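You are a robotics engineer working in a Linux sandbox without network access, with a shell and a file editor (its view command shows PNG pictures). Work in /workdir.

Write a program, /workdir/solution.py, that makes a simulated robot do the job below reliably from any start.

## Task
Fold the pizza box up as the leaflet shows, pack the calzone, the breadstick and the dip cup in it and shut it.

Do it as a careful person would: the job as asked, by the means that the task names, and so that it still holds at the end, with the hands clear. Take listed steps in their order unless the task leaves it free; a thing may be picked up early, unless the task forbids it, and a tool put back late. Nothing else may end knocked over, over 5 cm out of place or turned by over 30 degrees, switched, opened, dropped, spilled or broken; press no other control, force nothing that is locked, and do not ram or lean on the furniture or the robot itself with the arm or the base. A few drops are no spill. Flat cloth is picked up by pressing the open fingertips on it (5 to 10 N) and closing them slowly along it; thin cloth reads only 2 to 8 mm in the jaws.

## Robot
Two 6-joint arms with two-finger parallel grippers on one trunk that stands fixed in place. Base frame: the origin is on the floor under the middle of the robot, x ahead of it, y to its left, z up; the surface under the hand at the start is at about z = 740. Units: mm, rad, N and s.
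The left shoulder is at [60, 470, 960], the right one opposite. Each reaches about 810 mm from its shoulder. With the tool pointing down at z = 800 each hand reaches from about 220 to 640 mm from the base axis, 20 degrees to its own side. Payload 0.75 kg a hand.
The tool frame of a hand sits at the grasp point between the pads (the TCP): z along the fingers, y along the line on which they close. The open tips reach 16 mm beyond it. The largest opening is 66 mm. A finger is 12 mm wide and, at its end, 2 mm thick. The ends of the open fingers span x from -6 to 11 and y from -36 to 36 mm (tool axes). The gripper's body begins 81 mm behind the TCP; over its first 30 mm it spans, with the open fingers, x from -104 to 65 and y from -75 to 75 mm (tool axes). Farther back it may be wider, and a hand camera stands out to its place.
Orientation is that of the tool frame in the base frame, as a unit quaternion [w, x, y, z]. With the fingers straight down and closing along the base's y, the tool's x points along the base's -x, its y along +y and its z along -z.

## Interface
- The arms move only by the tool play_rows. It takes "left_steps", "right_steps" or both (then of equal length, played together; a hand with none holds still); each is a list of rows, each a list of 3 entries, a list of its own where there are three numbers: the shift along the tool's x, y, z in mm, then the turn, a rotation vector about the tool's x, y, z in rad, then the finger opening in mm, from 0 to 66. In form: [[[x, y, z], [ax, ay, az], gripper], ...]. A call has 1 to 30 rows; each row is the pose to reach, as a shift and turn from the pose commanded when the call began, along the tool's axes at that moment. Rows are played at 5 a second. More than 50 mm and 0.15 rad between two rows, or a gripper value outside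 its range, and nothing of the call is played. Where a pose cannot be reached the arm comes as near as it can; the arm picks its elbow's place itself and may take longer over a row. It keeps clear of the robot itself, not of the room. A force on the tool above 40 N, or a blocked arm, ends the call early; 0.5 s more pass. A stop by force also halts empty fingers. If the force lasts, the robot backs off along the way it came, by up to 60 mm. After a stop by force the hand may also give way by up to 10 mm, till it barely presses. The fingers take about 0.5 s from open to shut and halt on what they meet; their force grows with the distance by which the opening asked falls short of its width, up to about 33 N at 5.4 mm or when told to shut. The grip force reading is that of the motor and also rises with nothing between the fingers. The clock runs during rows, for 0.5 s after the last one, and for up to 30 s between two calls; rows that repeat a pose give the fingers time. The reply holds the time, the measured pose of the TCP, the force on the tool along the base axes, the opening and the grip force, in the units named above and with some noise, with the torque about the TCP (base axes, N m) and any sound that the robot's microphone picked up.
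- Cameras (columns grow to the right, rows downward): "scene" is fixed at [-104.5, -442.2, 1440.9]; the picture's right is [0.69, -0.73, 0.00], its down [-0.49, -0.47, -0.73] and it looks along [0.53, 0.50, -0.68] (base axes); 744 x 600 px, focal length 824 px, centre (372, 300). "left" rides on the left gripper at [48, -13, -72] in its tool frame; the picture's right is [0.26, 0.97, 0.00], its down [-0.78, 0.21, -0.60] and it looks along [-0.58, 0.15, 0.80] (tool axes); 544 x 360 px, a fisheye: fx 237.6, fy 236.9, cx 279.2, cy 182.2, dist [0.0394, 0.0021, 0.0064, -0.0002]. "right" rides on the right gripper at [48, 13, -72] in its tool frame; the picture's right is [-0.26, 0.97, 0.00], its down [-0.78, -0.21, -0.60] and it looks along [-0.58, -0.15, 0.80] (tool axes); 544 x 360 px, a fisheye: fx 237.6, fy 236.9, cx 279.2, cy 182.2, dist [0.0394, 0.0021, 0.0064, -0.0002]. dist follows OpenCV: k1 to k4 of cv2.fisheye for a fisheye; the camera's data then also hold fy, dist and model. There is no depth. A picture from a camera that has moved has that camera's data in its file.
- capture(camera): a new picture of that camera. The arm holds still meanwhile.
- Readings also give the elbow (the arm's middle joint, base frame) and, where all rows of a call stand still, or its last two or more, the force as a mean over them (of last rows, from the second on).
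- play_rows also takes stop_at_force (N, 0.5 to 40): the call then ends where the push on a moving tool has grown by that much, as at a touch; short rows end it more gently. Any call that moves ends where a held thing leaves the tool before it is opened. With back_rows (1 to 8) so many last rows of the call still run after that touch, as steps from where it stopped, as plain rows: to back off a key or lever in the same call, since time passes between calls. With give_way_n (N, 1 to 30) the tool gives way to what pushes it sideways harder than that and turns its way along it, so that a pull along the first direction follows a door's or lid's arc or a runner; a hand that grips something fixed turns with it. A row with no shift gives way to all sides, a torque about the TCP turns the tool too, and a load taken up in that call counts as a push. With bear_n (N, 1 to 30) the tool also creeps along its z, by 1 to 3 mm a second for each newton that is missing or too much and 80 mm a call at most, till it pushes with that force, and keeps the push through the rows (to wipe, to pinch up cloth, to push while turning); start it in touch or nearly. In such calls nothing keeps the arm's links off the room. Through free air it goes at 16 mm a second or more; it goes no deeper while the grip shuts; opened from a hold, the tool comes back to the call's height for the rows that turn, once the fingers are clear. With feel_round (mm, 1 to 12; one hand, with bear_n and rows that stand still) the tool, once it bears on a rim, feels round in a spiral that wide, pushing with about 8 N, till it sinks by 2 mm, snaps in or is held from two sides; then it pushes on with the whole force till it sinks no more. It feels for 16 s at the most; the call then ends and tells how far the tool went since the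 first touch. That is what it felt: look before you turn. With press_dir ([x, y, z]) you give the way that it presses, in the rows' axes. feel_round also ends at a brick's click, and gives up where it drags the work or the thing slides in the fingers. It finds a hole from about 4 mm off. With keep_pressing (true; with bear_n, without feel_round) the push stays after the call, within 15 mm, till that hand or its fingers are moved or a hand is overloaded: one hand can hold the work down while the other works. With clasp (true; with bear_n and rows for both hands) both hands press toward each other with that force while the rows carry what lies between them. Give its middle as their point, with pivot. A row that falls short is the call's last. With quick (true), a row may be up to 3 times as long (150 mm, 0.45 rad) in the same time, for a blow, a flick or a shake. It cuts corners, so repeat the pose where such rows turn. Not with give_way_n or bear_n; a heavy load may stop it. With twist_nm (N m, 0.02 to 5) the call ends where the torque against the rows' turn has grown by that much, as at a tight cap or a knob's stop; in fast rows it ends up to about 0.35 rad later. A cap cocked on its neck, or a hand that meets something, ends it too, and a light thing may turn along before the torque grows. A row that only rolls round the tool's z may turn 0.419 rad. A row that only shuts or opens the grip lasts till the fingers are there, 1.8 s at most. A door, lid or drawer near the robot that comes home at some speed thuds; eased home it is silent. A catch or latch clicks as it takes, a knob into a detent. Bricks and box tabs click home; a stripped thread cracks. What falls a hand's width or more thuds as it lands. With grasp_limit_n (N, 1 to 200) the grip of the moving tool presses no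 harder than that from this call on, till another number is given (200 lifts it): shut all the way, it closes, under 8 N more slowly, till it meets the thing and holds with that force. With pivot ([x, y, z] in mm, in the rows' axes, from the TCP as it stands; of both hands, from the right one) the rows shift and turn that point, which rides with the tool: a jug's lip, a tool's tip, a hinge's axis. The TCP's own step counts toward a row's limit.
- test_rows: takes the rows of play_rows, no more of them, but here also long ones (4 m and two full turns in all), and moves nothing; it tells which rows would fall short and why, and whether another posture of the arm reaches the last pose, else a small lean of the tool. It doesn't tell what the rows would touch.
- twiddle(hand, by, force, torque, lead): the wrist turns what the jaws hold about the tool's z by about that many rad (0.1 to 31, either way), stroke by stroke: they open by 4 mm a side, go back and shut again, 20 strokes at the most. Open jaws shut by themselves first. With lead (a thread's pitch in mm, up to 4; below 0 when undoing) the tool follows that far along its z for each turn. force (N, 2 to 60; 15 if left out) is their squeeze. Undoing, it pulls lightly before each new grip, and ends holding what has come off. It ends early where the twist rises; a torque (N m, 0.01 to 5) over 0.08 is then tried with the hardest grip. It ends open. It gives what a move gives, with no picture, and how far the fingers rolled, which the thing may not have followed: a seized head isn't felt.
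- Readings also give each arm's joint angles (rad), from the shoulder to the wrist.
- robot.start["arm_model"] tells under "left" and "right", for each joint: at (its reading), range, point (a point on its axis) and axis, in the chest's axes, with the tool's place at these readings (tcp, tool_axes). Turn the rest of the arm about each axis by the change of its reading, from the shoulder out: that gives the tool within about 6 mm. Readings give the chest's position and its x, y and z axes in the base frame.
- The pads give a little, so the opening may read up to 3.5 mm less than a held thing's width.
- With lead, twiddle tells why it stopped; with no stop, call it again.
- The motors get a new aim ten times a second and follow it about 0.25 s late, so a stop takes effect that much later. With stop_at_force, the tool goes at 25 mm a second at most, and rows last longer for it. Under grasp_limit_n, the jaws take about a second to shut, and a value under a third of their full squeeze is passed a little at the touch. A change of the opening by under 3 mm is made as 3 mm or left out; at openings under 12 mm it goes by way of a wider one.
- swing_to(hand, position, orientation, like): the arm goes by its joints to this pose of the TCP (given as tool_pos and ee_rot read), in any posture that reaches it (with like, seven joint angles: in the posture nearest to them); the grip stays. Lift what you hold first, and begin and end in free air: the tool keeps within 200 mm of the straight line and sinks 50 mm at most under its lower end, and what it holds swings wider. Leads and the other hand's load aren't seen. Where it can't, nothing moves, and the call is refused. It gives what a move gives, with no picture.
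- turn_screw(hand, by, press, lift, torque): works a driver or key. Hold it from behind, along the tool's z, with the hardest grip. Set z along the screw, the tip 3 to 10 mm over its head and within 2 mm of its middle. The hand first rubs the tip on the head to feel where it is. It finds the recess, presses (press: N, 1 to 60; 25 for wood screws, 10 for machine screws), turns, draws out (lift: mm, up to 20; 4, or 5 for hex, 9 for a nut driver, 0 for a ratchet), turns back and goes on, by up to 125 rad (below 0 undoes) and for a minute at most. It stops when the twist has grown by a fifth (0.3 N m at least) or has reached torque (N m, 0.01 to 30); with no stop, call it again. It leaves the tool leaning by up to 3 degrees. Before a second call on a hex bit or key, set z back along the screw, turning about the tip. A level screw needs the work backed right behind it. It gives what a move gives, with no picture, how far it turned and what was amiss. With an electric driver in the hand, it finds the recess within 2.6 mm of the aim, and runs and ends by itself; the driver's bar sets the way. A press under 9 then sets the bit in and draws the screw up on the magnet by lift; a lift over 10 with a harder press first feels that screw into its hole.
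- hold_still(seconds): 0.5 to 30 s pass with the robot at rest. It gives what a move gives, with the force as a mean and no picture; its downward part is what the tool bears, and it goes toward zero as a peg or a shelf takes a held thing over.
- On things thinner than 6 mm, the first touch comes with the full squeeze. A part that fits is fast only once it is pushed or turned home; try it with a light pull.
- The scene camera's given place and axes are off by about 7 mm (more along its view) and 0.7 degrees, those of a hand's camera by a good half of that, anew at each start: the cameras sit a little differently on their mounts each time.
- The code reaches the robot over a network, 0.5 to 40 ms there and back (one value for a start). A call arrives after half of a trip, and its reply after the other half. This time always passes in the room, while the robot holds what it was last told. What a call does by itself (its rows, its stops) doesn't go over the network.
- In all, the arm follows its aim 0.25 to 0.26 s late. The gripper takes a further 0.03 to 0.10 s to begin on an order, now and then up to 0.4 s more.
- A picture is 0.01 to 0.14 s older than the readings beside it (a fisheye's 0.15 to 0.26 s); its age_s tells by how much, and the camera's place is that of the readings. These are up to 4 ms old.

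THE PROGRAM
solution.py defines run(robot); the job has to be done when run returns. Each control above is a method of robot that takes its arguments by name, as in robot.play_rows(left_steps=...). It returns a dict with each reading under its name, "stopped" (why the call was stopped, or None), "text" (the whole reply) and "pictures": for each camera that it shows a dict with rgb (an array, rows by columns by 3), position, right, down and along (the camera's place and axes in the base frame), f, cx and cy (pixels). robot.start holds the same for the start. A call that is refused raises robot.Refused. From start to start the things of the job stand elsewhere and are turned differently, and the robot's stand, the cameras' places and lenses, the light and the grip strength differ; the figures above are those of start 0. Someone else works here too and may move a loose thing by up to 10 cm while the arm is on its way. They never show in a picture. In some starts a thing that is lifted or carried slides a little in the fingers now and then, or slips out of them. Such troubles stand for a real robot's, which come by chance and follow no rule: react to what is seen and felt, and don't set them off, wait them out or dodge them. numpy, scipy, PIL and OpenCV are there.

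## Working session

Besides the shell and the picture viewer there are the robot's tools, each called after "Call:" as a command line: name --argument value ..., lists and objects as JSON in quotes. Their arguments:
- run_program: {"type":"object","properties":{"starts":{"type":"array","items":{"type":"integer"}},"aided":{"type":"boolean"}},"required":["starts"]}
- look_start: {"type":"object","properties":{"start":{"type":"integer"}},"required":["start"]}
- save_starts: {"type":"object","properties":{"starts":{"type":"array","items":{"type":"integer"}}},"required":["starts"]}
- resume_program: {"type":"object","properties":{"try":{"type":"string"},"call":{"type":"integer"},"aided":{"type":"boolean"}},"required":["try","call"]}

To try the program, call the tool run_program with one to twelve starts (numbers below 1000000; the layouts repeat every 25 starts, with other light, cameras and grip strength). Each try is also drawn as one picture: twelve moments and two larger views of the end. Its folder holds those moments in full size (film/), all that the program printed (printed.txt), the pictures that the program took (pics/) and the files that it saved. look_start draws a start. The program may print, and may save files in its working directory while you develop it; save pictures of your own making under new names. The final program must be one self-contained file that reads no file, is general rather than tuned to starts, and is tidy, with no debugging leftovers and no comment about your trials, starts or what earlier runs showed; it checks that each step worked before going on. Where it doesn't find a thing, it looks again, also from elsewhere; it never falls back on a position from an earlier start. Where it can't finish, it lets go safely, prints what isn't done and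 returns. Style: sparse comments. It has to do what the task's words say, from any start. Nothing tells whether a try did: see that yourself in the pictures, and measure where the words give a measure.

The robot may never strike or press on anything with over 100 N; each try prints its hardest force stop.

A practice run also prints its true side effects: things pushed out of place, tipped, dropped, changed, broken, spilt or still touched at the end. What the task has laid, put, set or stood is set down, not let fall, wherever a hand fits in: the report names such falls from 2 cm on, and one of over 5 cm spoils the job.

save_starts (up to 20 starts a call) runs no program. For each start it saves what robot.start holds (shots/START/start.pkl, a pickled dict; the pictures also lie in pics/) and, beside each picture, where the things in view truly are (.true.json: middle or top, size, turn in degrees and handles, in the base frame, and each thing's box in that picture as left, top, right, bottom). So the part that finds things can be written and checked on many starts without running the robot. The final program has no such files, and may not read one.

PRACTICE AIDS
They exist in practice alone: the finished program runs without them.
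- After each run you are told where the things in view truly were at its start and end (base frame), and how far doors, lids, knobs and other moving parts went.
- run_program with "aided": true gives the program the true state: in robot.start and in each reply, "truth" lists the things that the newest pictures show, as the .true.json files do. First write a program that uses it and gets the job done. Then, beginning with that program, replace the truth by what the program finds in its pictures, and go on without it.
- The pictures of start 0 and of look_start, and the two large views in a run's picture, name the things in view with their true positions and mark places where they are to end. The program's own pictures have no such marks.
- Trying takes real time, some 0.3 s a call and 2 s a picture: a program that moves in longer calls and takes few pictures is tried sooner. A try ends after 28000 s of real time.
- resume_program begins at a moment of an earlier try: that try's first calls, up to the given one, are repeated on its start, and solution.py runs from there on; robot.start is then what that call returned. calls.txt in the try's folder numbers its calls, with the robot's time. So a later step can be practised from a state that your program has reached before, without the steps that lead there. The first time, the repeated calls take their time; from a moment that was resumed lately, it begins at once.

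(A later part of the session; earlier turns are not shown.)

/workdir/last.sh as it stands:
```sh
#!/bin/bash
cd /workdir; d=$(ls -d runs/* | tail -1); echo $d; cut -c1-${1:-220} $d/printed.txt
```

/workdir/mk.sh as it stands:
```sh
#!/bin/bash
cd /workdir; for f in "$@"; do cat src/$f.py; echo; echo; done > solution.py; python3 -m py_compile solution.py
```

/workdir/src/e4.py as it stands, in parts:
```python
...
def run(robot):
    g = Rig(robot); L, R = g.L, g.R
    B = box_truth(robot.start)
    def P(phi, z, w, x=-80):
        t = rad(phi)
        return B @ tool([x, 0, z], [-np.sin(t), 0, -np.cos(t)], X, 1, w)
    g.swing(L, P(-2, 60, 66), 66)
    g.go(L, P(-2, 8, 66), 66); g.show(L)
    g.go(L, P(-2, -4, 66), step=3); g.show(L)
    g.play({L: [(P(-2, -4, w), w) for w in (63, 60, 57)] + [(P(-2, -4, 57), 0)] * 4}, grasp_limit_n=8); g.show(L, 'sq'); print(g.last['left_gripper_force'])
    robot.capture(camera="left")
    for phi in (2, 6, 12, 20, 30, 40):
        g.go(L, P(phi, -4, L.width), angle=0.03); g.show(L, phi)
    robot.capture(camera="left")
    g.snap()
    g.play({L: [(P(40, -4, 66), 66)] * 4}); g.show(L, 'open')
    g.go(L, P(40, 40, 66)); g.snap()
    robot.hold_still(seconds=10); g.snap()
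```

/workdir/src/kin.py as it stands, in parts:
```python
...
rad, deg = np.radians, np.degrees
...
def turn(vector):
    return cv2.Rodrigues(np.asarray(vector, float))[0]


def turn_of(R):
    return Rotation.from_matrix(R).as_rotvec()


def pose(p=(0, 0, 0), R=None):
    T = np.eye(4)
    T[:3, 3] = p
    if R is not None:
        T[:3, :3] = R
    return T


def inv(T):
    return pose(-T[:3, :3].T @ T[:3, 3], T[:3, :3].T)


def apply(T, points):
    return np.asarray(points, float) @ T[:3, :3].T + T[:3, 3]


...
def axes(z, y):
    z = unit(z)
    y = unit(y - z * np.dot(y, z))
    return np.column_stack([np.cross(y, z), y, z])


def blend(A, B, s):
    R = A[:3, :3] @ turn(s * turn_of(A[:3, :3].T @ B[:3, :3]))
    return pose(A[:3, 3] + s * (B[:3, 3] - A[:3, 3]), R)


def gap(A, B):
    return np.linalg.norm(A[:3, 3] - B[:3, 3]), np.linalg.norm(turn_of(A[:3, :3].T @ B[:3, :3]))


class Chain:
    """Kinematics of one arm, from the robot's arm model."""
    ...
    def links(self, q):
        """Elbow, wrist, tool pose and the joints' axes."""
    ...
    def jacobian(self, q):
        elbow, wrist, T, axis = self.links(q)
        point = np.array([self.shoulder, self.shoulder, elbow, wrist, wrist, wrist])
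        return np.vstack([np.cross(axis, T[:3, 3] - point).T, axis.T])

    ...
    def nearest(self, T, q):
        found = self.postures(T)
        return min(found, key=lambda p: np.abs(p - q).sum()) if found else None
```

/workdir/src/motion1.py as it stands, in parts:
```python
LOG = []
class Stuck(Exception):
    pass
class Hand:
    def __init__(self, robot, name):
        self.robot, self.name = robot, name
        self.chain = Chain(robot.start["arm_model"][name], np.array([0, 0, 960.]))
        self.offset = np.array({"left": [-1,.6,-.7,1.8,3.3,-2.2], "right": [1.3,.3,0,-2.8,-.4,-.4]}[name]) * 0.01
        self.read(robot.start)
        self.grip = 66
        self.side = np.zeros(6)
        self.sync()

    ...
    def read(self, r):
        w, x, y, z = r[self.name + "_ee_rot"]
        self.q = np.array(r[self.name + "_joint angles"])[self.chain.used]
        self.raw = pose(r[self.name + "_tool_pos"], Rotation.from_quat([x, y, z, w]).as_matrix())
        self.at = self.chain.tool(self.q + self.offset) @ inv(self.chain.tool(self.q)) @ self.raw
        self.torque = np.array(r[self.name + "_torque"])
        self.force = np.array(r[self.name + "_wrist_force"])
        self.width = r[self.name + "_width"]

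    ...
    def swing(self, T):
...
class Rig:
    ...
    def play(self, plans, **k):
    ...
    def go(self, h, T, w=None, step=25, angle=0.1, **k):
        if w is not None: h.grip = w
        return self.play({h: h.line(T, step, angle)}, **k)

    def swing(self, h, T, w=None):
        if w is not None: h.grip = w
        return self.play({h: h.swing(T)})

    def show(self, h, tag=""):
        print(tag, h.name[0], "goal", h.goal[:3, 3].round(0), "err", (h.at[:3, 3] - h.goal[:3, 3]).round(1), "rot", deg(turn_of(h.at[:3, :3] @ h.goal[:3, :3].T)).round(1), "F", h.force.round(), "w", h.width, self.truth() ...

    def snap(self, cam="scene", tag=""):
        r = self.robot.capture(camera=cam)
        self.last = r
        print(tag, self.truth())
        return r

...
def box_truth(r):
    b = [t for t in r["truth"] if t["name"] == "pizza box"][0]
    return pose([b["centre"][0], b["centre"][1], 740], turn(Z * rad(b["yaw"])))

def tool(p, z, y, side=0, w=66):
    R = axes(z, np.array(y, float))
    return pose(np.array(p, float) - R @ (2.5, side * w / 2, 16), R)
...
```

Call:
run_program --starts '[0]' --aided true

```text
start 0: the program ran to its end; ended at 37 s after 20 calls; force stops 0; side effects: none; picture: runs/010_start0/film.png
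truly, at the start (base frame, mm): pizza box middle [416.0, 110.0, 741.0], turned 11.0 degrees; calzone middle [398.0, -261.0, 761.0], turned -55.0 degrees; pizza box inside top [416.0, 111.0, 743.0], turned 11.0 degrees; breadstick middle [474.0, -222.0, 760.0], turned -68.0 degrees; dip cup middle [545.0, -185.0, 762.0], turned -52.0 degrees; pizza box left side middle [306.0, 88.0, 741.0], turned to 0.0 degrees (shut 90.0, open 0.0); pizza box left front ear middle [329.0, -27.0, 741.0], turned to -0.0 degrees (shut 90.0, open 0.0); pizza box front wall middle [439.0, -5.0, 741.0], turned to -0.0 degrees (shut 90.0, open 0.0); pizza box wall top middle [445.0, -34.0, 741.0], turned to -0.0 degrees (shut 90.0, open 0.0); serving board middle [474.0, -222.0, 745.0], turned -62.0 degrees; pizza box left back ear middle [284.0, 202.0, 741.0], turned to 0.0 degrees (shut 90.0, open 0.0); pizza box inner wall middle [450.0, -62.0, 741.0], turned to 0.0 degrees (shut 90.0, open 0.0); pizza box back wall middle [394.0, 225.0, 741.0], turned to -0.0 degrees (shut 90.0, open 0.0); pizza box right side middle [526.0, 132.0, 741.0], turned to 0.0 degrees (shut 90.0, open 0.0); pizza box right front ear middle [549.0, 16.0, 741.0], turned to -0.0 degrees (shut 90.0, open 0.0); pizza box right back ear middle [503.0, 246.0, 741.0], turned to 0.0 degrees (shut 90.0, open 0.0)
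truly, at the end (base frame, mm): pizza box middle [422.0, 104.0, 742.0], turned 11.0 degrees; calzone middle [398.0, -261.0, 761.0], turned -55.0 degrees; pizza box inside top [422.0, 105.0, 743.0], turned 11.0 degrees; breadstick middle [474.0, -222.0, 760.0], turned -68.0 degrees; dip cup middle [545.0, -185.0, 762.0], turned -52.0 degrees; pizza box left side middle [312.0, 81.0, 742.0], turned to 0.2 degrees (shut 90.0, open 0.0); pizza box left back ear middle [289.0, 196.0, 742.0], turned to 0.1 degrees (shut 90.0, open 0.0); pizza box left front ear middle [336.0, -34.0, 742.0], turned to 0.1 degrees (shut 90.0, open 0.0); pizza box back wall middle [399.0, 219.0, 742.0], turned to -0.0 degrees (shut 90.0, open 0.0); pizza box front wall middle [446.0, -11.0, 742.0], turned to 0.1 degrees (shut 90.0, open 0.0); pizza box wall top middle [451.0, -40.0, 742.0], turned to -0.0 degrees (shut 90.0, open 0.0); pizza box inner wall middle [457.0, -67.0, 742.0], turned to -0.0 degrees (shut 90.0, open 0.0); pizza box right side middle [532.0, 126.0, 742.0], turned to 0.0 degrees (shut 90.0, open 0.0); pizza box left lid wing middle [276.0, 311.0, 742.0], turned to 0.0 degrees (shut 90.0, open 0.0); pizza box right back ear middle [509.0, 240.0, 742.0], turned to 0.0 degrees (shut 90.0, open 0.0); pizza box lid middle [377.0, 328.0, 741.0], turned to 0.0 degrees (shut 90.0, open 0.0)
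truly, parts that move: pizza box left side turns from 90 (shut) to 0 (open) degrees: 0 at the start, 0 to 9.1 on the way, 0.2 at the end; pizza box left front ear turns from 90 (shut) to 0 (open) degrees: -0 at the start, -0 to 0.1 on the way, 0.1 at the end; pizza box front wall turns from 90 (shut) to 0 (open) degrees: -0 at the start, -0 to 0.1 on the way, 0.1 at the end; pizza box wall top turns from 90 (shut) to 0 (open) degrees: -0 at the start, -0 to -0 on the way, -0 at the end; pizza box left back ear turns from 90 (shut) to 0 (open) degrees: 0 at the start, 0 to 0.1 on the way, 0.1 at the end; pizza box inner wall turns from 90 (shut) to 0 (open) degrees: 0 at the start, 0 to 0 on the way, -0 at the end; pizza box back wall turns from 90 (shut) to 0 (open) degrees: -0 at the start, -0 to -0 on the way, -0 at the end; pizza box right side turns from 90 (shut) to 0 (open) degrees: 0 at the start, 0 to 0 on the way, 0 at the end
 l goal [305.  86. 763.] err [-0.5  0.2 -0.2] rot [ 0.1 -0.2  0.1] F [ 1. -1.  3.] w 65.9 box [416, 110, 741] 11 0 
 l goal [305.  86. 751.] err [-0.3  0.3  5.2] rot [ 0.3 -0.3  0.4] F [-6. 10. 16.] w 65.6 box [416, 110, 741] 11 0 
sq l goal [309.  87. 751.] err [-0.5 -2.2  5. ] rot [ 0.  -0.2  0.5] F [-5.  6. 10.] w 58.9 box [418, 107, 741] 11 0 
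8.7
2 l goal [310.  87. 753.] err [ 0.5 -2.2  5.3] rot [-0.4 -0.4  0.6] F [-6.  7. 10.] w 58.6 box [418, 107, 741] 11 0 ls=4.6
6 l goal [311.  87. 755.] err [ 0.4 -2.   5.2] rot [-0.3 -0.4  0.6] F [-6.  9. 11.] w 58.6 box [418, 107, 741] 11 0 ls=9.1
12 l goal [313.  87. 758.] err [ 3.5 -1.5  4.3] rot [-0.5 -0.3  0.3] F [-1.  3.  7.] w 46.4 box [416, 107, 741] 11 0 
20 l goal [322.  89. 759.] err [ 1.5 -1.1  1.6] rot [-0.3  0.1  0. ] F [-4.  6.  4.] w 18.9 box [411, 105, 741] 10 0 
30 l goal [338.  92. 755.] err [-2.7 -1.3  1.4] rot [-0.1 -0.1 -0.3] F [-9.  8.  5.] w 0.0 box [414, 106, 741] 11 0 
40 l goal [348.  94. 748.] err [-5.3 -4.4  6. ] rot [-0.2  0.4 -0.3] F [-11.   8.  10.] w 0.0 box [418, 104, 741] 11 0 
 box [418, 104, 741] 11 0 
open l goal [323.  89. 769.] err [-0.5 -5.8  6.8] rot [-0.9 -0.1  0.1] F [ 10. -10.   0.] w 65.6 box [423, 103, 741] 12 0 ls=0.2 lbe=0.1 lfe=0.1 fw=0.1
 box [422, 104, 742] 11 0 ls=0.2 lbe=0.1 lfe=0.1 fw=0.1
 box [422, 104, 742] 11 0 ls=0.2 lbe=0.1 lfe=0.1 fw=0.1
```

```bash
cd /workdir && cat > src/e5.py <<'E'
np.set_printoptions(suppress=True, precision=2, linewidth=200)
def pinch(g, h, B, hinge, out, span, side, force, press, top, rate=0.13):
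    hinge = np.array([*hinge, 0.]); out = np.array([*out, 0.])
    def P(phi, z, w):
        t = rad(phi)
        return B @ tool(hinge - 3 * out + Z * z, out * np.sin(t) - Z * np.cos(t), -side * out, side, w)
    w0 = span + 12
    g.swing(h, P(-3.5, 60, w0), w0)
    g.go(h, P(-3.5, 8, w0)); g.show(h)
    z = 3 - press
    g.go(h, P(-3.5, z, w0), step=4); g.show(h)
    g.play({h: [(P(-3.5, z, w), w) for w in (w0 - 4, span + 3)] + [(P(-3.5, z, span + 3), 0)] * 3}, grasp_limit_n=force); g.show(h, 'sq')
    g.go(h, P(top, z, span + 3), angle=rate); g.show(h, top)
    g.robot.capture(camera=h.name)
    w = h.width
    g.go(h, P(top, 3, w), w + 10, step=3); g.show(h, 'open')
    g.go(h, P(0, 70, w), 66); g.snap()

def run(robot):
    g = Rig(robot); L, R = g.L, g.R
    B = box_truth(robot.start)
    pinch(g, L, B, (-86.5, 0), (-1, 0), 51, 1, 15, 10, 40)
    B = box_truth(g.last)
    pinch(g, L, B, (82, 245), (1, 0), 43, -1, 15, 10, 40)
E
./mk.sh kin motion1 e5
```

```text
(no output)
```

Call:
run_program --starts '[0]' --aided true

```text
start 0: the program ran to its end; ended at 36 s after 20 calls; force stops 0; side effects: none; picture: runs/011_start0/film.png
truly, at the start (base frame, mm): pizza box middle [416.0, 110.0, 741.0], turned 11.0 degrees; calzone middle [398.0, -261.0, 761.0], turned -55.0 degrees; pizza box inside top [416.0, 111.0, 743.0], turned 11.0 degrees; breadstick middle [474.0, -222.0, 760.0], turned -68.0 degrees; dip cup middle [545.0, -185.0, 762.0], turned -52.0 degrees; pizza box left side middle [306.0, 88.0, 741.0], turned to 0.0 degrees (shut 90.0, open 0.0); pizza box left front ear middle [329.0, -27.0, 741.0], turned to -0.0 degrees (shut 90.0, open 0.0); pizza box front wall middle [439.0, -5.0, 741.0], turned to -0.0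 degrees (shut 90.0, open 0.0); pizza box wall top middle [445.0, -34.0, 741.0], turned to -0.0 degrees (shut 90.0, open 0.0); serving board middle [474.0, -222.0, 745.0], turned -62.0 degrees; pizza box left back ear middle [284.0, 202.0, 741.0], turned to 0.0 degrees (shut 90.0, open 0.0); pizza box inner wall middle [450.0, -62.0, 741.0], turned to 0.0 degrees (shut 90.0, open 0.0); pizza box back wall middle [394.0, 225.0, 741.0], turned to -0.0 degrees (shut 90.0, open 0.0); pizza box right side middle [526.0, 132.0, 741.0], turned to 0.0 degrees (shut 90.0, open 0.0); pizza box right front ear middle [549.0, 16.0, 741.0], turned to -0.0 degrees (shut 90.0, open 0.0); pizza box right back ear middle [503.0, 246.0, 741.0], turned to 0.0 degrees (shut 90.0, open 0.0)
truly, at the end (base frame, mm): pizza box middle [410.0, 102.0, 742.0], turned 20.0 degrees; calzone middle [398.0, -261.0, 761.0], turned -55.0 degrees; pizza box inside top [409.0, 104.0, 743.0], turned 20.0 degrees; breadstick middle [474.0, -222.0, 760.0], turned -68.0 degrees; dip cup middle [545.0, -185.0, 762.0], turned -52.0 degrees; pizza box right lid wing middle [426.0, 356.0, 742.0], turned to 0.0 degrees (shut 90.0, open 0.0); pizza box right back ear middle [475.0, 250.0, 742.0], turned to 0.0 degrees (shut 90.0, open 0.0); pizza box lid middle [331.0, 318.0, 741.0], turned to 0.0 degrees (shut 90.0, open 0.0); pizza box lid flap middle [294.0, 418.0, 742.0], turned to 0.1 degrees (shut 90.0, open 0.0); pizza box back wall middle [370.0, 212.0, 741.0], turned to -0.0 degrees (shut 90.0, open 0.0); pizza box right side middle [515.0, 141.0, 742.0], turned to 0.0 degrees (shut 90.0, open 0.0); pizza box left lid wing middle [234.0, 286.0, 742.0], turned to 0.0 degrees (shut 90.0, open 0.0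); serving board middle [474.0, -222.0, 745.0], turned -62.0 degrees; pizza box left back ear middle [266.0, 174.0, 749.0], turned to 0.1 degrees (shut 90.0, open 0.0); leaflet middle [703.0, 181.0, 873.0], turned -93.0 degrees; scrap tray middle [370.0, 660.0, 751.0], turned -90.0 degrees
truly, parts that move: pizza box left side turns from 90 (shut) to 0 (open) degrees: 0 at the start, 0 to 42.9 on the way, 16 at the end; pizza box left front ear turns from 90 (shut) to 0 (open) degrees: -0 at the start, -0 to -0 on the way, 0 at the end; pizza box front wall turns from 90 (shut) to 0 (open) degrees: -0 at the start, -0 to -0 on the way, 0 at the end; pizza box wall top turns from 90 (shut) to 0 (open) degrees: -0 at the start, -0 to -0 on the way, -0 at the end; pizza box left back ear turns from 90 (shut) to 0 (open) degrees: 0 at the start, 0 to 0.1 on the way, 0.1 at the end; pizza box inner wall turns from 90 (shut) to 0 (open) degrees: 0 at the start, 0 to 0 on the way, -0 at the end; pizza box back wall turns from 90 (shut) to 0 (open) degrees: -0 at the start, -0 to -0 on the way, -0 at the end; pizza box right side turns from 90 (shut) to 0 (open) degrees: 0 at the start, 0 to 0 on the way, 0 at the end
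 l goal [303.  85. 762.] err [-0.1  0.2 -0.5] rot [ 0.  -0.2  0.1] F [ 0. -1.  3.] w 62.9 box [416, 110, 741] 11 0 
 l goal [303.  85. 747.] err [-0.  -0.   9.3] rot [ 0.1 -0.2 -1.5] F [-6. 10. 24.] w 63.5 box [416, 110, 741] 11 0 
sq l goal [307.  86. 747.] err [-4.1 -5.5  8.4] rot [-0.3 -0.1 -0.9] F [-7.  7. 17.] w 44.6 box [419, 107, 741] 12 0 lbe=0.1
40 l goal [324.  90. 763.] err [-2.4 -6.   9.1] rot [-1.1 -0.4 -0.6] F [-8.  6. 13.] w 44.3 box [419, 107, 741] 12 0 ls=42.9 lbe=0.1
open l goal [328.  90. 769.] err [-3.7 -4.4  3.1] rot [-0.4 -0.1 -0.5] F [ 0. -2. -2.] w 54.0 box [421, 109, 741] 12 0 ls=16.0 lbe=0.1
 box [427, 111, 741] 13 0 ls=16.0 lbe=0.1
 l goal [477. 371. 762.] err [-0.1  0.2 -0.8] rot [ 0.1 -0.   0.2] F [1. 0. 3.] w 55.1 box [427, 111, 741] 13 0 lbe=0.1
 l goal [477. 371. 747.] err [1.  0.5 8.9] rot [ 0.  -0.1  0.3] F [-16.   5.  24.] w 53.2 box [427, 111, 741] 13 0 lbe=0.1
sq l goal [473. 370. 748.] err [ 6.1  0.5 10.3] rot [-0.4 -1.7  0.4] F [2. 1. 5.] w 0.0 box [423, 108, 742] 14 0 lbe=0.1
40 l goal [457. 367. 760.] err [-0.5  0.2 -0.2] rot [-0.1  0.2  0.4] F [ 2. -1.  4.] w 0.0 box [421, 108, 742] 16 0 lbe=0.1
open l goal [439. 363. 755.] err [6.1 3.  2.9] rot [ 0.3 -1.2  0.3] F [ 8. -1.  5.] w 8.9 box [419, 107, 742] 17 0 lbe=0.1
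 box [410, 102, 742] 20 0 lf=0.1 lbe=0.1
```

```bash
cd /workdir
cat > src/motion2.py <<'E'
STIFFNESS = np.array([43, 265, 227, 10.4, 37.1, 10.4]) * 1000
TIP = np.array([2.5, 0, 16])


class Stuck(Exception):
    pass


class Step:
    """A tool pose with its opening, and the force to exert at a point of the tool."""

    def __init__(self, T, width, push=(0, 0, 0), point=TIP):
        self.T, self.width = T, width
        self.push, self.point = np.array(push, float), np.array(point, float)

    def toward(self, other, s):
        point = self.point + s * (other.point - self.point)
        T = blend(self.T @ pose(self.point), other.T @ pose(other.point), s) @ pose(-point)
        return Step(T, self.width + s * (other.width - self.width), self.push + s * (other.push - self.push), point)


def finger(p, R, width, side=0, push=(0, 0, 0), order=None):
    """The step that puts one fingertip (or the middle between them) at p."""
    point = TIP + Y * side * width / 2
    return Step(pose(p - R @ point, R), width if order is None else order, push, point)


class Hand:
    def __init__(self, robot, name):
        self.robot, self.name = robot, name
        self.chain = Chain(robot.start["arm_model"][name], np.array([0, 0, 960.]))
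        self.offset = np.array({"left": [-1,.6,-.7,1.8,3.3,-2.2], "right": [1.3,.3,0,-2.8,-.4,-.4]}[name]) * 0.01
        self.read(robot.start)
        self.side = np.zeros(6)
        self.step = Step(self.at, 66)
        self.sync()

    def sync(self):
        self.cmd = self.raw.copy()
        self.step = Step(self.at.copy(), self.step.width)
        self.aim = self.q + self.offset
        self.strain = self.aim.copy()

    def read(self, r):
        w, x, y, z = r[self.name + "_ee_rot"]
        self.q = np.array(r[self.name + "_joint angles"])[self.chain.used]
        self.raw = pose(r[self.name + "_tool_pos"], Rotation.from_quat([x, y, z, w]).as_matrix())
        self.at = self.chain.tool(self.q + self.offset) @ inv(self.chain.tool(self.q)) @ self.raw
        self.force = np.array(r[self.name + "_wrist_force"])
        self.width = r[self.name + "_width"]
        self.squeeze = r[self.name + "_gripper_force"]

    def loads(self, q):
        elbow, wrist, T, axis = self.chain.links(q)
        pivot = np.array([self.chain.shoulder] * 2 + [elbow] + [wrist] * 3)
        return np.sum(axis * np.cross(wrist + 90 * T[:3, 2] - pivot, -Z), 1) / 1000

    def lead(self, step):
        q = self.chain.nearest(step.T, self.aim)
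        if q is None or np.abs(q - self.aim).max() > 0.8:
            raise Stuck(f"{self.name} arm cannot reach {step.T[:3, 3].round()} {self.aim} {q}")
        wrench = np.r_[step.push, np.cross(step.T[:3, :3] @ step.point, step.push)]
        bend = self.chain.jacobian(q).T @ wrench / STIFFNESS
        strain = q + 0.05 * bend
        self.side = np.clip(self.side + (strain - self.strain) / 0.001, -1, 1)
        self.aim, self.step, self.strain = q, step, strain
        load = self.loads(q)
        sag = load * [0, 0.041, 0.027, 0.11, 0.04, 0]
        rub = np.array([0.0016, 0.004 + 0.021 * abs(load[1]), 0.007, 0.0036, 0.0037, 0.0035])
        return self.chain.tool(q - self.offset - sag + bend + rub * self.side)

    def line(self, goals, pace=25, angle=0.1):
        a, out = self.step, []
        for b in goals if isinstance(goals, list) else [goals]:
            d, t = gap(a.T, b.T)
            n = int(max(d / pace, t / angle, np.linalg.norm(b.push - a.push) / 6)) + 1
            out += [a.toward(b, (i + 1) / n) for i in range(n)]
            a = b
        return out

    def swing(self, goal):
        q0, q1 = self.aim, self.chain.nearest(goal.T, self.aim)
        if q1 is None:
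            raise Stuck(f"{self.name} arm cannot reach {goal.T[:3, 3].round()}")
        n = int(np.abs((q1 - q0) / [0.05, 0.05, 0.05, 0.08, 0.08, 0.1]).max()) + 1
        while True:
            path = [self.chain.tool(q0 + (q1 - q0) * i / n) for i in range(n + 1)]
            if all(gap(a, b)[0] < 33 and gap(a, b)[1] < 0.115 for a, b in zip(path, path[1:])):
                return [Step(T, goal.width) for T in path[1:]]
            n += 1


class Rig:
    def __init__(self, robot):
        self.robot = robot
        self.L, self.R = Hand(robot, "left"), Hand(robot, "right")
        self.last = robot.start
        self.things = {}
        self.note(robot.start)
        for h in (self.L, self.R):
            self.anchor(h)

    def anchor(self, h, T=None):
        T = h.raw.copy() if T is None else T
        x, y, z, w = Rotation.from_matrix(T[:3, :3]).as_quat()
        self.take(self.robot.swing_to(hand=h.name, position=T[:3, 3].tolist(), orientation=[w, x, y, z]))
        h.sync()
        h.cmd = T

    def play(self, plans, **k):
        n = max(len(p) for p in plans.values())
        rows, last = [], {h: h.cmd for h in plans}
        for j in range(n):
            steps = {h: p[min(j, len(p) - 1)] for h, p in plans.items()}
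            poses = {h: h.lead(s) for h, s in steps.items()}
            m = int(max(max(gap(last[h], poses[h])[0] / 48, gap(last[h], poses[h])[1] / 0.145) for h in plans)) + 1
            rows += [{h: (blend(last[h], poses[h], (i + 1) / m), steps[h].width) for h in plans} for i in range(m)]
            last = poses
        for i in range(0, len(rows), 30):
            call = {}
            for h in plans:
                part = [(inv(h.cmd) @ row[h][0], row[h][1]) for row in rows[i:i + 30]]
                call[h.name + "_steps"] = [[D[:3, 3].tolist(), turn_of(D[:3, :3]).tolist(), float(np.clip(w, 0, 66))] for D, w in part]
                h.cmd = rows[i:i + 30][-1][h][0]
            r = self.robot.play_rows(**call, **k)
            self.take(r)
            if r["stopped"]:
                print("STOPPED", r["stopped"])
                for h in plans: h.sync()
                break
        return r

    def take(self, r):
        self.note(r)
        self.L.read(r); self.R.read(r)
        for l in r["text"].split("\n"):
            if not l.startswith(("t:", "left", "right", "chest", "truth")): print("   TEXT", l[:250])

    def note(self, r):
        self.last = r
        self.things.update({t["name"].replace("pizza box", "").strip(): t for t in r.get("truth", [])})

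    def go(self, h, goals, pace=25, angle=0.1, **k):
        return self.play({h: h.line(goals, pace, angle)}, **k)

    def swing(self, h, goal):
        return self.play({h: h.swing(goal)})

    def grip(self, h, width, rows=3, **k):
        s = h.step
        return self.play({h: [Step(s.T, width, s.push, s.point)] * rows}, **k)

    def show(self, h, tag=""):
        s = h.step
        print(tag, h.name[0], "err", (apply(h.at, s.point) - apply(s.T, s.point)).round(1), "rot", deg(turn_of(h.at[:3, :3] @ s.T[:3, :3].T)).round(1), "F", h.force.round(), "w", h.width, h.squeeze, self.truth())

    def snap(self, cam="scene", tag=None):
        r = self.robot.capture(camera=cam)
        self.note(r)
        if tag is not None: print(tag, self.truth())
        return r

    def angle(self, name):
        return self.things[name]["now"]

    def box(self):
        b = self.things[""]
        return pose([b["centre"][0], b["centre"][1], 740], turn(Z * rad(b["yaw"])))

    def truth(self):
        b = self.things[""]
        s = " ".join("".join(w[0] for w in n.split()) + "=%.0f" % t["now"] for n, t in self.things.items() if "now" in t and abs(t["now"]) > 0.9)
        old = getattr(self, "_old", set()); self._old = set(s.split())
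        return f"{b['centre']} {b['yaw']} {b['tilt'] or ''}".replace(".0", "") + " " + " ".join(x for x in s.split() if x not in old)
np.set_printoptions(suppress=True, precision=2, linewidth=200)
E
cat > src/e6.py <<'E'
def pinch(g, h, name, hinge, out, span, side, force, press, top):
    B = g.box()
    hinge = apply(B, [*hinge, 3.]); out = B[:3, :3] @ np.array([*out, 0.])
    def P(phi, z, w, f=0, order=None):
        t = rad(phi)
        return finger(hinge - 4 * out + Z * z, axes(out * np.sin(t) * 1 - Z * np.cos(t), -side * out), w, side, -Z * f, order)
    w0 = span + 10
    g.swing(h, P(-3.2, 40, w0))
    g.go(h, [P(-3.2, 4, w0), P(-3.2, 0, w0), P(-3.2, 0, w0, press)], pace=10); g.show(h, 'press')
    g.play({h: [P(-3.2, 0, w, press) for w in (w0 - 3, span + 4)] + [P(-3.2, 0, span + 4, press, 0)] * 3}, grasp_limit_n=force); g.show(h, 'sq')
    w = h.width
    log = []
    for phi in range(2, top, 5):
        g.go(h, P(phi, 0, span + 4, press, 0), angle=0.04)
        log.append((round(g.angle(name)), round(h.width)))
        if h.width < w - 8: break
    print(name, force, log); g.show(h)
    ok = h.width > w - 8
    g.go(h, [P(phi, 0, span + 4, 0, 0) if ok else Step(h.at, h.width), P(phi, 3, span + 4 if ok else h.width, 0, h.width + 10), P(0, 50, w0)]); g.snap(h.name, 'end')
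    return ok

def run(robot):
    g = Rig(robot); L, R = g.L, g.R
    for f in (5, 8, 11, 14):
        if pinch(g, L, "left side", (-86.5, 0), (-1, 0), 51, 1, f, 22, 45): break
    for f in (5, 8, 11, 14):
        if pinch(g, L, "right lid wing", (82, 245), (1, 0), 43, -1, f, 22, 45): break
E
./mk.sh kin motion2 e6
```

```text
(no output)
```

Call:
run_program --starts '[0]' --aided true

```text
start 0: the program ran to its end; ended at 133 s after 67 calls; force stops 0; side effects: none; picture: runs/012_start0/film.png
truly, at the start (base frame, mm): pizza box middle [416.0, 110.0, 741.0], turned 11.0 degrees; calzone middle [398.0, -261.0, 761.0], turned -55.0 degrees; pizza box inside top [416.0, 111.0, 743.0], turned 11.0 degrees; breadstick middle [474.0, -222.0, 760.0], turned -68.0 degrees; dip cup middle [545.0, -185.0, 762.0], turned -52.0 degrees; pizza box left side middle [306.0, 88.0, 741.0], turned to 0.0 degrees (shut 90.0, open 0.0); pizza box left front ear middle [329.0, -27.0, 741.0], turned to -0.0 degrees (shut 90.0, open 0.0); pizza box front wall middle [439.0, -5.0, 741.0], turned to -0.0 degrees (shut 90.0, open 0.0); pizza box wall top middle [445.0, -34.0, 741.0], turned to -0.0 degrees (shut 90.0, open 0.0); serving board middle [474.0, -222.0, 745.0], turned -62.0 degrees; pizza box left back ear middle [284.0, 202.0, 741.0], turned to 0.0 degrees (shut 90.0, open 0.0); pizza box inner wall middle [450.0, -62.0, 741.0], turned to 0.0 degrees (shut 90.0, open 0.0); pizza box back wall middle [394.0, 225.0, 741.0], turned to -0.0 degrees (shut 90.0, open 0.0); pizza box right side middle [526.0, 132.0, 741.0], turned to 0.0 degrees (shut 90.0, open 0.0); pizza box right front ear middle [549.0, 16.0, 741.0], turned to -0.0 degrees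 (shut 90.0, open 0.0); pizza box right back ear middle [503.0, 246.0, 741.0], turned to 0.0 degrees (shut 90.0, open 0.0)
truly, at the end (base frame, mm): pizza box middle [427.0, 108.0, 742.0], turned 15.0 degrees; calzone middle [398.0, -261.0, 761.0], turned -55.0 degrees; pizza box inside top [426.0, 110.0, 743.0], turned 15.0 degrees; breadstick middle [474.0, -222.0, 760.0], turned -68.0 degrees; dip cup middle [545.0, -185.0, 762.0], turned -52.0 degrees; pizza box right lid wing middle [465.0, 359.0, 748.0], turned to 17.7 degrees (shut 90.0, open 0.0); pizza box lid middle [368.0, 330.0, 741.0], turned to 0.0 degrees (shut 90.0, open 0.0); pizza box right back ear middle [505.0, 249.0, 742.0], turned to 0.0 degrees (shut 90.0, open 0.0); pizza box lid flap middle [341.0, 434.0, 742.0], turned to 0.1 degrees (shut 90.0, open 0.0); pizza box back wall middle [397.0, 221.0, 742.0], turned to -0.0 degrees (shut 90.0, open 0.0); pizza box left lid wing middle [269.0, 307.0, 742.0], turned to 0.0 degrees (shut 90.0, open 0.0); pizza box right side middle [535.0, 136.0, 742.0], turned to 0.0 degrees (shut 90.0, open 0.0); serving board middle [474.0, -222.0, 745.0], turned -62.0 degrees; pizza box left back ear middle [289.0, 193.0, 746.0], turned to 0.1 degrees (shut 90.0, open 0.0); leaflet middle [703.0, 181.0, 873.0], turned -93.0 degrees; scrap tray middle [370.0, 660.0, 751.0], turned -90.0 degrees
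truly, parts that move: pizza box left side turns from 90 (shut) to 0 (open) degrees: 0 at the start, 0 to 28.9 on the way, 10 at the end; pizza box left front ear turns from 90 (shut) to 0 (open) degrees: -0 at the start, -0 to -0 on the way, 0 at the end; pizza box front wall turns from 90 (shut) to 0 (open) degrees: -0 at the start, -0 to -0 on the way, 0 at the end; pizza box wall top turns from 90 (shut) to 0 (open) degrees: -0 at the start, -0 to -0 on the way, -0 at the end; pizza box left back ear turns from 90 (shut) to 0 (open) degrees: 0 at the start, 0 to 0.1 on the way, 0.1 at the end; pizza box inner wall turns from 90 (shut) to 0 (open) degrees: 0 at the start, 0 to 0 on the way, -0 at the end; pizza box back wall turns from 90 (shut) to 0 (open) degrees: -0 at the start, -0.1 to -0 on the way, -0 at the end; pizza box right side turns from 90 (shut) to 0 (open) degrees: 0 at the start, 0 to 0 on the way, 0 at the end
 1.3 -1.6] rot [-0.7  1.9  1.6] F [ 2.  2. 28.] w 56.2 7.1 [416, 110, 741] 11  
left side 5 [(1, 45)]
 l err [ 2.1  2.4 -1.9] rot [-0.3  1.   1.3] F [ 4.  1. 21.] w 44.8 1.9 [415, 110, 741] 11  ls=1
end [417, 110, 742] 11  
press l err [-1.7  2.1 -2. ] rot [-0.7  1.4  1.2] F [ 4. -0. 30.] w 61.8 1.9 [417, 110, 741] 11  
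sq l err [-2.4  2.  -1.8] rot [-0.5  2.   1.6] F [ 0.  5. 27.] w 56.7 6.9 [417, 110, 741] 12  
left side 8 [(6, 56), (11, 56), (15, 56), (0, 38)]
 l err [ 5.5  3.9 -4. ] rot [ 0.9 -1.7 -1.5] F [-1. -0. 23.] w 37.5 0.0 [416, 110, 741] 11  
end [421, 108, 742] 12  
press l err [-1.9  1.5 -1.8] rot [-0.7  1.5  1.2] F [ 4. -2. 28.] w 61.8 2.3 [421, 108, 741] 12  
sq l err [-2.8  1.2 -1.8] rot [-0.5  2.   1.7] F [-1.  6. 26.] w 56.4 9.1 [420, 108, 741] 12  
left side 11 [(2, 45)]
 l err [ 2.1  2.7 -1.9] rot [-0.5  1.   1.3] F [ 3.  1. 22.] w 45.1 2.6 [420, 108, 741] 12  ls=2
end [423, 108, 742] 12  
press l err [-1.5  2.2 -2. ] rot [-0.6  1.3  1.3] F [ 3.  1. 28.] w 62.1 2.5 [423, 108, 741] 12  
sq l err [-3.4  1.9 -1.9] rot [-0.4  2.1  1.7] F [-1.  6. 26.] w 56.4 13.2 [422, 108, 741] 12  
left side 14 [(7, 56), (12, 56), (16, 56), (20, 55), (25, 55), (29, 55), (10, 35)]
 l err [ 5.3  3.8 -5.5] rot [ 2.4 -4.6 -4.4] F [-8.  2. 27.] w 35.1 0.1 [421, 108, 741] 12  ls=10
end [425, 108, 742] 12  
press l err [-0.1  0.6 -2. ] rot [ 0.4 -0.6  0.1] F [ 2. -1. 31.] w 54.0 3.3 [425, 108, 742] 12  
sq l err [-2.7 -0.2 -1.1] rot [ 0.2 -0.2 -0.4] F [ 1. -1. 18.] w 42.7 6.5 [425, 108, 742] 12  
right lid wing 5 [(5, 42), (10, 42), (14, 42), (0, 20)]
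 l err [-12.1  -1.6  -4.2] rot [-0.3  1.8  1. ] F [-0. -2. 13.] w 20.0 0.0 [426, 109, 742] 12  
end [425, 108, 742] 13  
press l err [ 0.1  0.4 -1.7] rot [ 0.4 -0.4 -0.3] F [ 2. -2. 34.] w 53.7 3.4 [425, 108, 742] 13  
sq l err [-2.2 -0.3 -1.2] rot [ 0.3 -0.1 -0.6] F [-3. -0. 15.] w 43.2 5.4 [425, 108, 742] 13  
right lid wing 8 [(5, 43), (10, 43), (15, 43), (2, 11)]
 l err [-13.5  -1.8  -5.3] rot [-0.2  1.9  0.9] F [-3. -1.  9.] w 11.1 0.2 [428, 110, 742] 13  rlw=2
end [426, 108, 742] 14  
press l err [ 0.1  1.8 -1.7] rot [ 0.5 -0.3 -0.1] F [-0. -0. 29.] w 53.7 1.1 [426, 108, 742] 14  
sq l err [-2.6  1.  -1.3] rot [ 0.5 -0.3 -0.5] F [ 0. -1. 16.] w 42.1 9.4 [426, 108, 742] 14  
right lid wing 11 [(6, 42), (11, 42), (16, 42), (21, 41), (25, 40), (30, 40), (34, 40), (38, 40), (43, 40)]
 l err [-4.   0.3 -2.7] rot [-1.9  2.2  1.2] F [ 8.  2. 26.] w 40.2 9.2 [427, 108, 742] 15  rlw=43
end [427, 108, 742] 15  rlw=18
```

```bash
cd /workdir
cat > src/e7.py <<'E'
class Pinch:
    def __init__(self, g, h, hinge, out, side, lean=0):
        B = g.box()
        self.g, self.h, self.side = g, h, side
        self.out = B[:3, :3] @ np.array([*out, 0.])
        self.foot = apply(B, [*hinge, 3.]) - 4 * self.out
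        self.lean = turn(self.out * rad(lean))

    def step(self, phi, w, press=0, z=0, order=None, share=0):
        R = turn(np.cross(self.out, Z) * rad(phi)) @ self.lean @ axes(-Z, -self.side * self.out)
        s = finger(self.foot + Z * z, R, w, self.side, -Z * press, order)
        s.point = s.point - Y * self.side * w * share
        return s

    def rebase(self):
        h = self.h
        self.foot[:2] = apply(h.at, TIP + Y * self.side * h.width / 2)[:2]


def fold(g, h, name, hinge, out, span, side, last, lean=0, press=20, force=15):
    p = Pinch(g, h, hinge, out, side, lean); S = p.step
    w0 = span + 10
    low = -deg(3.4 / w0)
    g.swing(h, S(low, w0, z=70))
    g.go(h, [S(low, w0, z=15), S(low, w0, z=4)]); 
    g.go(h, [S(low, w0, share=0.5), S(low, w0, press, share=0.5)], pace=10); g.show(h, 'press')
    g.play({h: [S(low, w, press, share=0.5) for w in (w0 - 3, span + 4)] + [S(low, span + 4, press, order=0, share=0.5)] * 3}, grasp_limit_n=force); g.show(h, 'sq')
    for stage in range(5):
        p.rebase(); w = h.width
        done = w < 12
        phi = last if done else 45
        g.go(h, [S(6, w, press, order=0), S(phi, w, press, order=0)], angle=0.12); g.show(h, 'tilt')
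        if done: break
        p.rebase()
        wide = min(w + 8, 66)
        g.go(h, [S(phi, w, 12, order=0), S(phi, wide, 12), S(phi, wide, 12), S(0, wide, 12), S(0, wide, press)], angle=0.12); g.show(h, 'back')
        w = wide
        while w > 8:
            p.rebase()
            w = max(h.width - 10, 3)
            g.play({h: [S(0, (w + h.width) / 2, press), S(0, w, press), S(0, w, press)]})
            print("  ", h.width, h.squeeze, g.angle(name), end="")
            if h.width > w + 4: break
        print()
    p.rebase()
    g.go(h, [S(phi, w, 12, order=0), S(phi / 2, 14, 12), S(0, 14, 12), S(0, 14, 0), S(0, 14, z=70)]); g.snap(); g.show(h, 'end')

def run(robot):
    g = Rig(robot); L, R = g.L, g.R
    fold(g, L, "left side", (-86.5, 0), (-1, 0), 51, 1, 25)
    fold(g, L, "right side", (86.5, 30), (1, 0), 51, -1, 25)
E
./mk.sh kin motion2 e7
```

```text
(no output)
```

Call:
run_program --starts '[0]' --aided true

```text
start 0: the program ran to its end; ended at 81 s after 39 calls; force stops 1, the hardest at 40 N; side effects: none; picture: runs/013_start0/film.png
truly, at the start (base frame, mm): pizza box middle [416.0, 110.0, 741.0], turned 11.0 degrees; calzone middle [398.0, -261.0, 761.0], turned -55.0 degrees; pizza box inside top [416.0, 111.0, 743.0], turned 11.0 degrees; breadstick middle [474.0, -222.0, 760.0], turned -68.0 degrees; dip cup middle [545.0, -185.0, 762.0], turned -52.0 degrees; pizza box left side middle [306.0, 88.0, 741.0], turned to 0.0 degrees (shut 90.0, open 0.0); pizza box left front ear middle [329.0, -27.0, 741.0], turned to -0.0 degrees (shut 90.0, open 0.0); pizza box front wall middle [439.0, -5.0, 741.0], turned to -0.0 degrees (shut 90.0, open 0.0); pizza box wall top middle [445.0, -34.0, 741.0], turned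 to -0.0 degrees (shut 90.0, open 0.0); serving board middle [474.0, -222.0, 745.0], turned -62.0 degrees; pizza box left back ear middle [284.0, 202.0, 741.0], turned to 0.0 degrees (shut 90.0, open 0.0); pizza box inner wall middle [450.0, -62.0, 741.0], turned to 0.0 degrees (shut 90.0, open 0.0); pizza box back wall middle [394.0, 225.0, 741.0], turned to -0.0 degrees (shut 90.0, open 0.0); pizza box right side middle [526.0, 132.0, 741.0], turned to 0.0 degrees (shut 90.0, open 0.0); pizza box right front ear middle [549.0, 16.0, 741.0], turned to -0.0 degrees (shut 90.0, open 0.0); pizza box right back ear middle [503.0, 246.0, 741.0], turned to 0.0 degrees (shut 90.0, open 0.0)
truly, at the end (base frame, mm): pizza box middle [377.0, 114.0, 742.0], turned 12.0 degrees; calzone middle [398.0, -261.0, 761.0], turned -55.0 degrees; pizza box inside top [377.0, 116.0, 743.0], turned 12.0 degrees; breadstick middle [474.0, -222.0, 760.0], turned -68.0 degrees; dip cup middle [545.0, -185.0, 762.0], turned -52.0 degrees; pizza box right side middle [487.0, 138.0, 742.0], turned to -0.0 degrees (shut 90.0, open 0.0); pizza box right back ear middle [463.0, 252.0, 742.0], turned to 0.4 degrees (shut 90.0, open 0.0); leaflet middle [703.0, 181.0, 873.0], turned -93.0 degrees; pizza box right front ear middle [511.0, 23.0, 742.0], turned to 0.1 degrees (shut 90.0, open 0.0); pizza box back wall middle [353.0, 229.0, 742.0], turned to -0.0 degrees (shut 90.0, open 0.0); pizza box front wall middle [401.0, 0.0, 742.0], turned to 0.0 degrees (shut 90.0, open 0.0); pizza box right lid wing middle [429.0, 363.0, 742.0], turned to 0.4 degrees (shut 90.0, open 0.0); pizza box wall top middle [407.0, -29.0, 742.0], turned to 0.0 degrees (shut 90.0, open 0.0); serving board middle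 [474.0, -222.0, 745.0], turned -62.0 degrees; pizza box left side middle [279.0, 94.0, 763.0], turned to 56.9 degrees (shut 90.0, open 0.0); pizza box inner wall middle [413.0, -56.0, 742.0], turned to 0.0 degrees (shut 90.0, open 0.0)
truly, parts that move: pizza box left side turns from 90 (shut) to 0 (open) degrees: 0 at the start, 0 to 82.9 on the way, 56.9 at the end; pizza box left front ear turns from 90 (shut) to 0 (open) degrees: -0 at the start, -0 to -0 on the way, -0 at the end; pizza box front wall turns from 90 (shut) to 0 (open) degrees: -0 at the start, -0 to 0.1 on the way, 0 at the end; pizza box wall top turns from 90 (shut) to 0 (open) degrees: -0 at the start, -0 to -0 on the way, 0 at the end; pizza box left back ear turns from 90 (shut) to 0 (open) degrees: 0 at the start, 0 to 0 on the way, -0 at the end; pizza box inner wall turns from 90 (shut) to 0 (open) degrees: 0 at the start, 0 to 0 on the way, 0 at the end; pizza box back wall turns from 90 (shut) to 0 (open) degrees: -0 at the start, -0.1 to -0 on the way, -0 at the end; pizza box right side turns from 90 (shut) to 0 (open) degrees: 0 at the start, 0 to 0.9 on the way, -0 at the end
imit at 40 N (the readings are from after the stop); the commanded pose is now the measured one
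STOPPED stopped in row 7 (left hand): the force on the tool passed its limit at 40 N (the readings are from after the stop); the commanded pose is now the measured one
tilt l err [0. 0. 0.] rot [0. 0. 0.] F [ 7. -5.  4.] w 37.0 7.0 [404, 114, 741] 10  ls=74
   TEXT stops so far: 1, the hardest at 40 N
back l err [-0.1  3.3 -1.6] rot [-0.5  0.8  1.5] F [ 5. -4.  8.] w 49.7 1.5 [405, 115, 741] 9  ls=37
   TEXT stops so far: 1, the hardest at 40 N
   41.3 0.0 37.4   TEXT stops so far: 1, the hardest at 40 N
   TEXT stopped in row 3 (left hand): the held thing left the tool; the commanded pose is now the measured one
STOPPED stopped in row 3 (left hand): the held thing left the tool; the commanded pose is now the measured one
   30.5 3.6 50.7   TEXT stops so far: 1, the hardest at 40 N
   TEXT stopped in row 3 (left hand): the held thing left the tool; the commanded pose is now the measured one
STOPPED stopped in row 3 (left hand): the held thing left the tool; the commanded pose is now the measured one
   20.2 3.4 63.9   TEXT stops so far: 1, the hardest at 40 N
   TEXT stopped in row 3 (left hand): the held thing left the tool; the commanded pose is now the measured one
STOPPED stopped in row 3 (left hand): the held thing left the tool; the commanded pose is now the measured one
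   13.5 4.4 72.5   TEXT stops so far: 1, the hardest at 40 N
   TEXT stopped in row 3 (left hand): the held thing left the tool; the commanded pose is now the measured one
STOPPED stopped in row 3 (left hand): the held thing left the tool; the commanded pose is now the measured one
   4.1 1.9 82.9
   TEXT stops so far: 1, the hardest at 40 N
end l err [ 2.  -2.9  6.9] rot [-1.  -0.4  0.2] F [ 1. -1. -5.] w 12.4 0.0 [408, 116, 742] 12  ls=58
   TEXT stops so far: 1, the hardest at 40 N
   TEXT stops so far: 1, the hardest at 40 N
   TEXT stops so far: 1, the hardest at 40 N
press l err [ 0.4  0.4 -1.5] rot [-0.3 -0.1 -0.1] F [ 1. -1. 18.] w 61.0 0.0 [408, 116, 742] 12  
   TEXT stops so far: 1, the hardest at 40 N
sq l err [ 2.6  5.8 -0.3] rot [ 0.  -0.3  0.4] F [ 3. -1.  7.] w 0.0 25.9 [387, 116, 742] 12  ls=57
   TEXT stops so far: 1, the hardest at 40 N
tilt l err [-5.4  1.7 -1.3] rot [-3.6  3.   4.7] F [11. -6. 10.] w 0.0 26.2 [383, 115, 742] 12  
   TEXT stops so far: 1, the hardest at 40 N
end l err [ 1.3 -2.7  7.3] rot [-1.2 -0.4 -0.2] F [ 1. -1. -5.] w 14.3 0.1 [377, 114, 742] 12
```

```bash
cd /workdir && ./last.sh | head -14
```

```text
runs/013_start0
press l err [-1.5  1.1 -1.4] rot [-0.1  0.6  0.3] F [ 2. -1. 26.] w 60.5 0.1 [416, 110, 741] 11  
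sq l err [-3.6  1.1 -1.7] rot [0.2 0.6 0.3] F [-3.  4. 23.] w 55.1 13.0 [415, 109, 741] 11  
tilt l err [-2.  -1.  -2.8] rot [ 3.8 -6.1 -4.3] F [-15.   1.  34.] w 48.1 13.0 [415, 109, 741] 11  ls=41
back l err [-0.4  1.6 -1.7] rot [-0.8  1.1  1.2] F [ 4. -3. 14.] w 63.2 1.8 [415, 111, 742] 11  ls=16
   53.5 0.3 15.6   47.5 13.5 16.0   47.5 13.2 15.9
tilt l err [ 1.7  0.7 -1.1] rot [ 4.3 -6.6 -3.6] F [-14.   1.  35.] w 46.7 15.1 [412, 111, 741] 11  ls=53
back l err [-1.  -0.1 -1.7] rot [-0.6  0.8  0.7] F [ 7. -8. 14.] w 55.9 1.7 [411, 111, 741] 10  ls=23
   46.4 0.3 23.3   45.1 16.2 22.8
tilt l err [ 1.7  0.4 -1. ] rot [ 3.9 -6.5 -4.3] F [-15.   3.  37.] w 44.0 13.0 [409, 111, 741] 10  ls=61
back l err [-1.3  2.3 -1.9] rot [-0.5  1.   1.4] F [ 6. -6. 14.] w 53.2 0.8 [408, 112, 741] 10  ls=29
   43.7 3.0 27.8   42.9 15.5 27.9
tilt l err [ 2.  -0.2 -1.2] rot [ 3.  -6.5 -4.7] F [-13.   2.  36.] w 41.6 14.9 [407, 112, 741] 10  ls=67
back l err [-0.1  1.6 -1.6] rot [-0.4  0.8  1. ] F [ 6. -6. 14.] w 51.6 1.8 [406, 113, 741] 10  ls=30
```

```bash
cd /workdir && python3 - <<'E'
s=open('src/motion2.py').read()
s=s.replace("class Stuck(Exception):","LOG = []\nclass Stuck(Exception):",1)
s=s.replace("        return self.chain.tool(q - self.offset - sag + bend + rub * self.side)","        self.order = q - self.offset - sag + bend + rub * self.side\n        return self.chain.tool(self.order)")
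s=s.replace("        self.width = r[self.name","        self.torque = np.array(r[self.name + \"_torque\"])\n        self.width = r[self.name")
s=s.replace("            self.take(r)\n            if r[\"stopped\"]:","            self.take(r)\n            if not r['stopped'] and i + 30 >= len(rows): LOG.extend((h.name, h.order, h.q, h.force, h.torque) for h in plans)\n            if r[\"stopped\"]:")
s=s.replace('''        for l in r["text"].split("\\n"):
            if not l.startswith(("t:", "left", "right", "chest", "truth")): print("   TEXT", l[:250])''','''        for l in r["text"].split("\\n"):
            if not l.startswith(("t:", "left", "right", "chest", "truth", "stop")): print("   TEXT", l[:150])''')
s=s.replace('print("STOPPED", r["stopped"])','print("STOPPED", r["stopped"][:70])')
s=s.replace("[43, 265, 227, 10.4, 37.1, 10.4]","[60, 265, 227, 30, 37.1, 20]")
open('src/motion2.py','w').write(s)
E
cat > src/e8.py <<'E'
import pickle
def run(robot):
    g = Rig(robot); L, R = g.L, g.R
    rng = np.random.default_rng(0)
    for h, p in ((L, np.array([330, 540., 740])), (L, np.array([520, 480., 740])), (R, np.array([330, -120., 740]))):
        g.swing(h, finger(p + 120 * Z, axes(-Z, Y), 60))
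        g.go(h, finger(p + 5 * Z, axes(-Z, Y), 60))
        for i in range(14):
            a = rng.uniform(-1, 1, 3)
            Rm = turn(X * a[0] * 0.6) @ turn(Y * 0.15 * a[1]) @ axes(-Z, Y)
            side = 1 if a[0] < 0 else -1
            q = p + Y * side * 30
            try:
                g.go(h, [finger(q + 8 * Z, Rm, 60, side), finger(q, Rm, 60, side)])
                g.go(h, finger(q, Rm, 60, side, [a[2] * 5, rng.uniform(-5, 5), -rng.uniform(8, 16)]))
                g.go(h, [finger(q, Rm, 60, side), finger(q + 30 * Z, Rm, 60, side)])
            except Stuck as e: print(e)
        g.go(h, finger(p + 200 * Z, axes(-Z, Y), 60))
    pickle.dump(LOG, open('log.pkl', 'wb'))
E
./mk.sh kin motion2 e8
```

```text
(no output)
```

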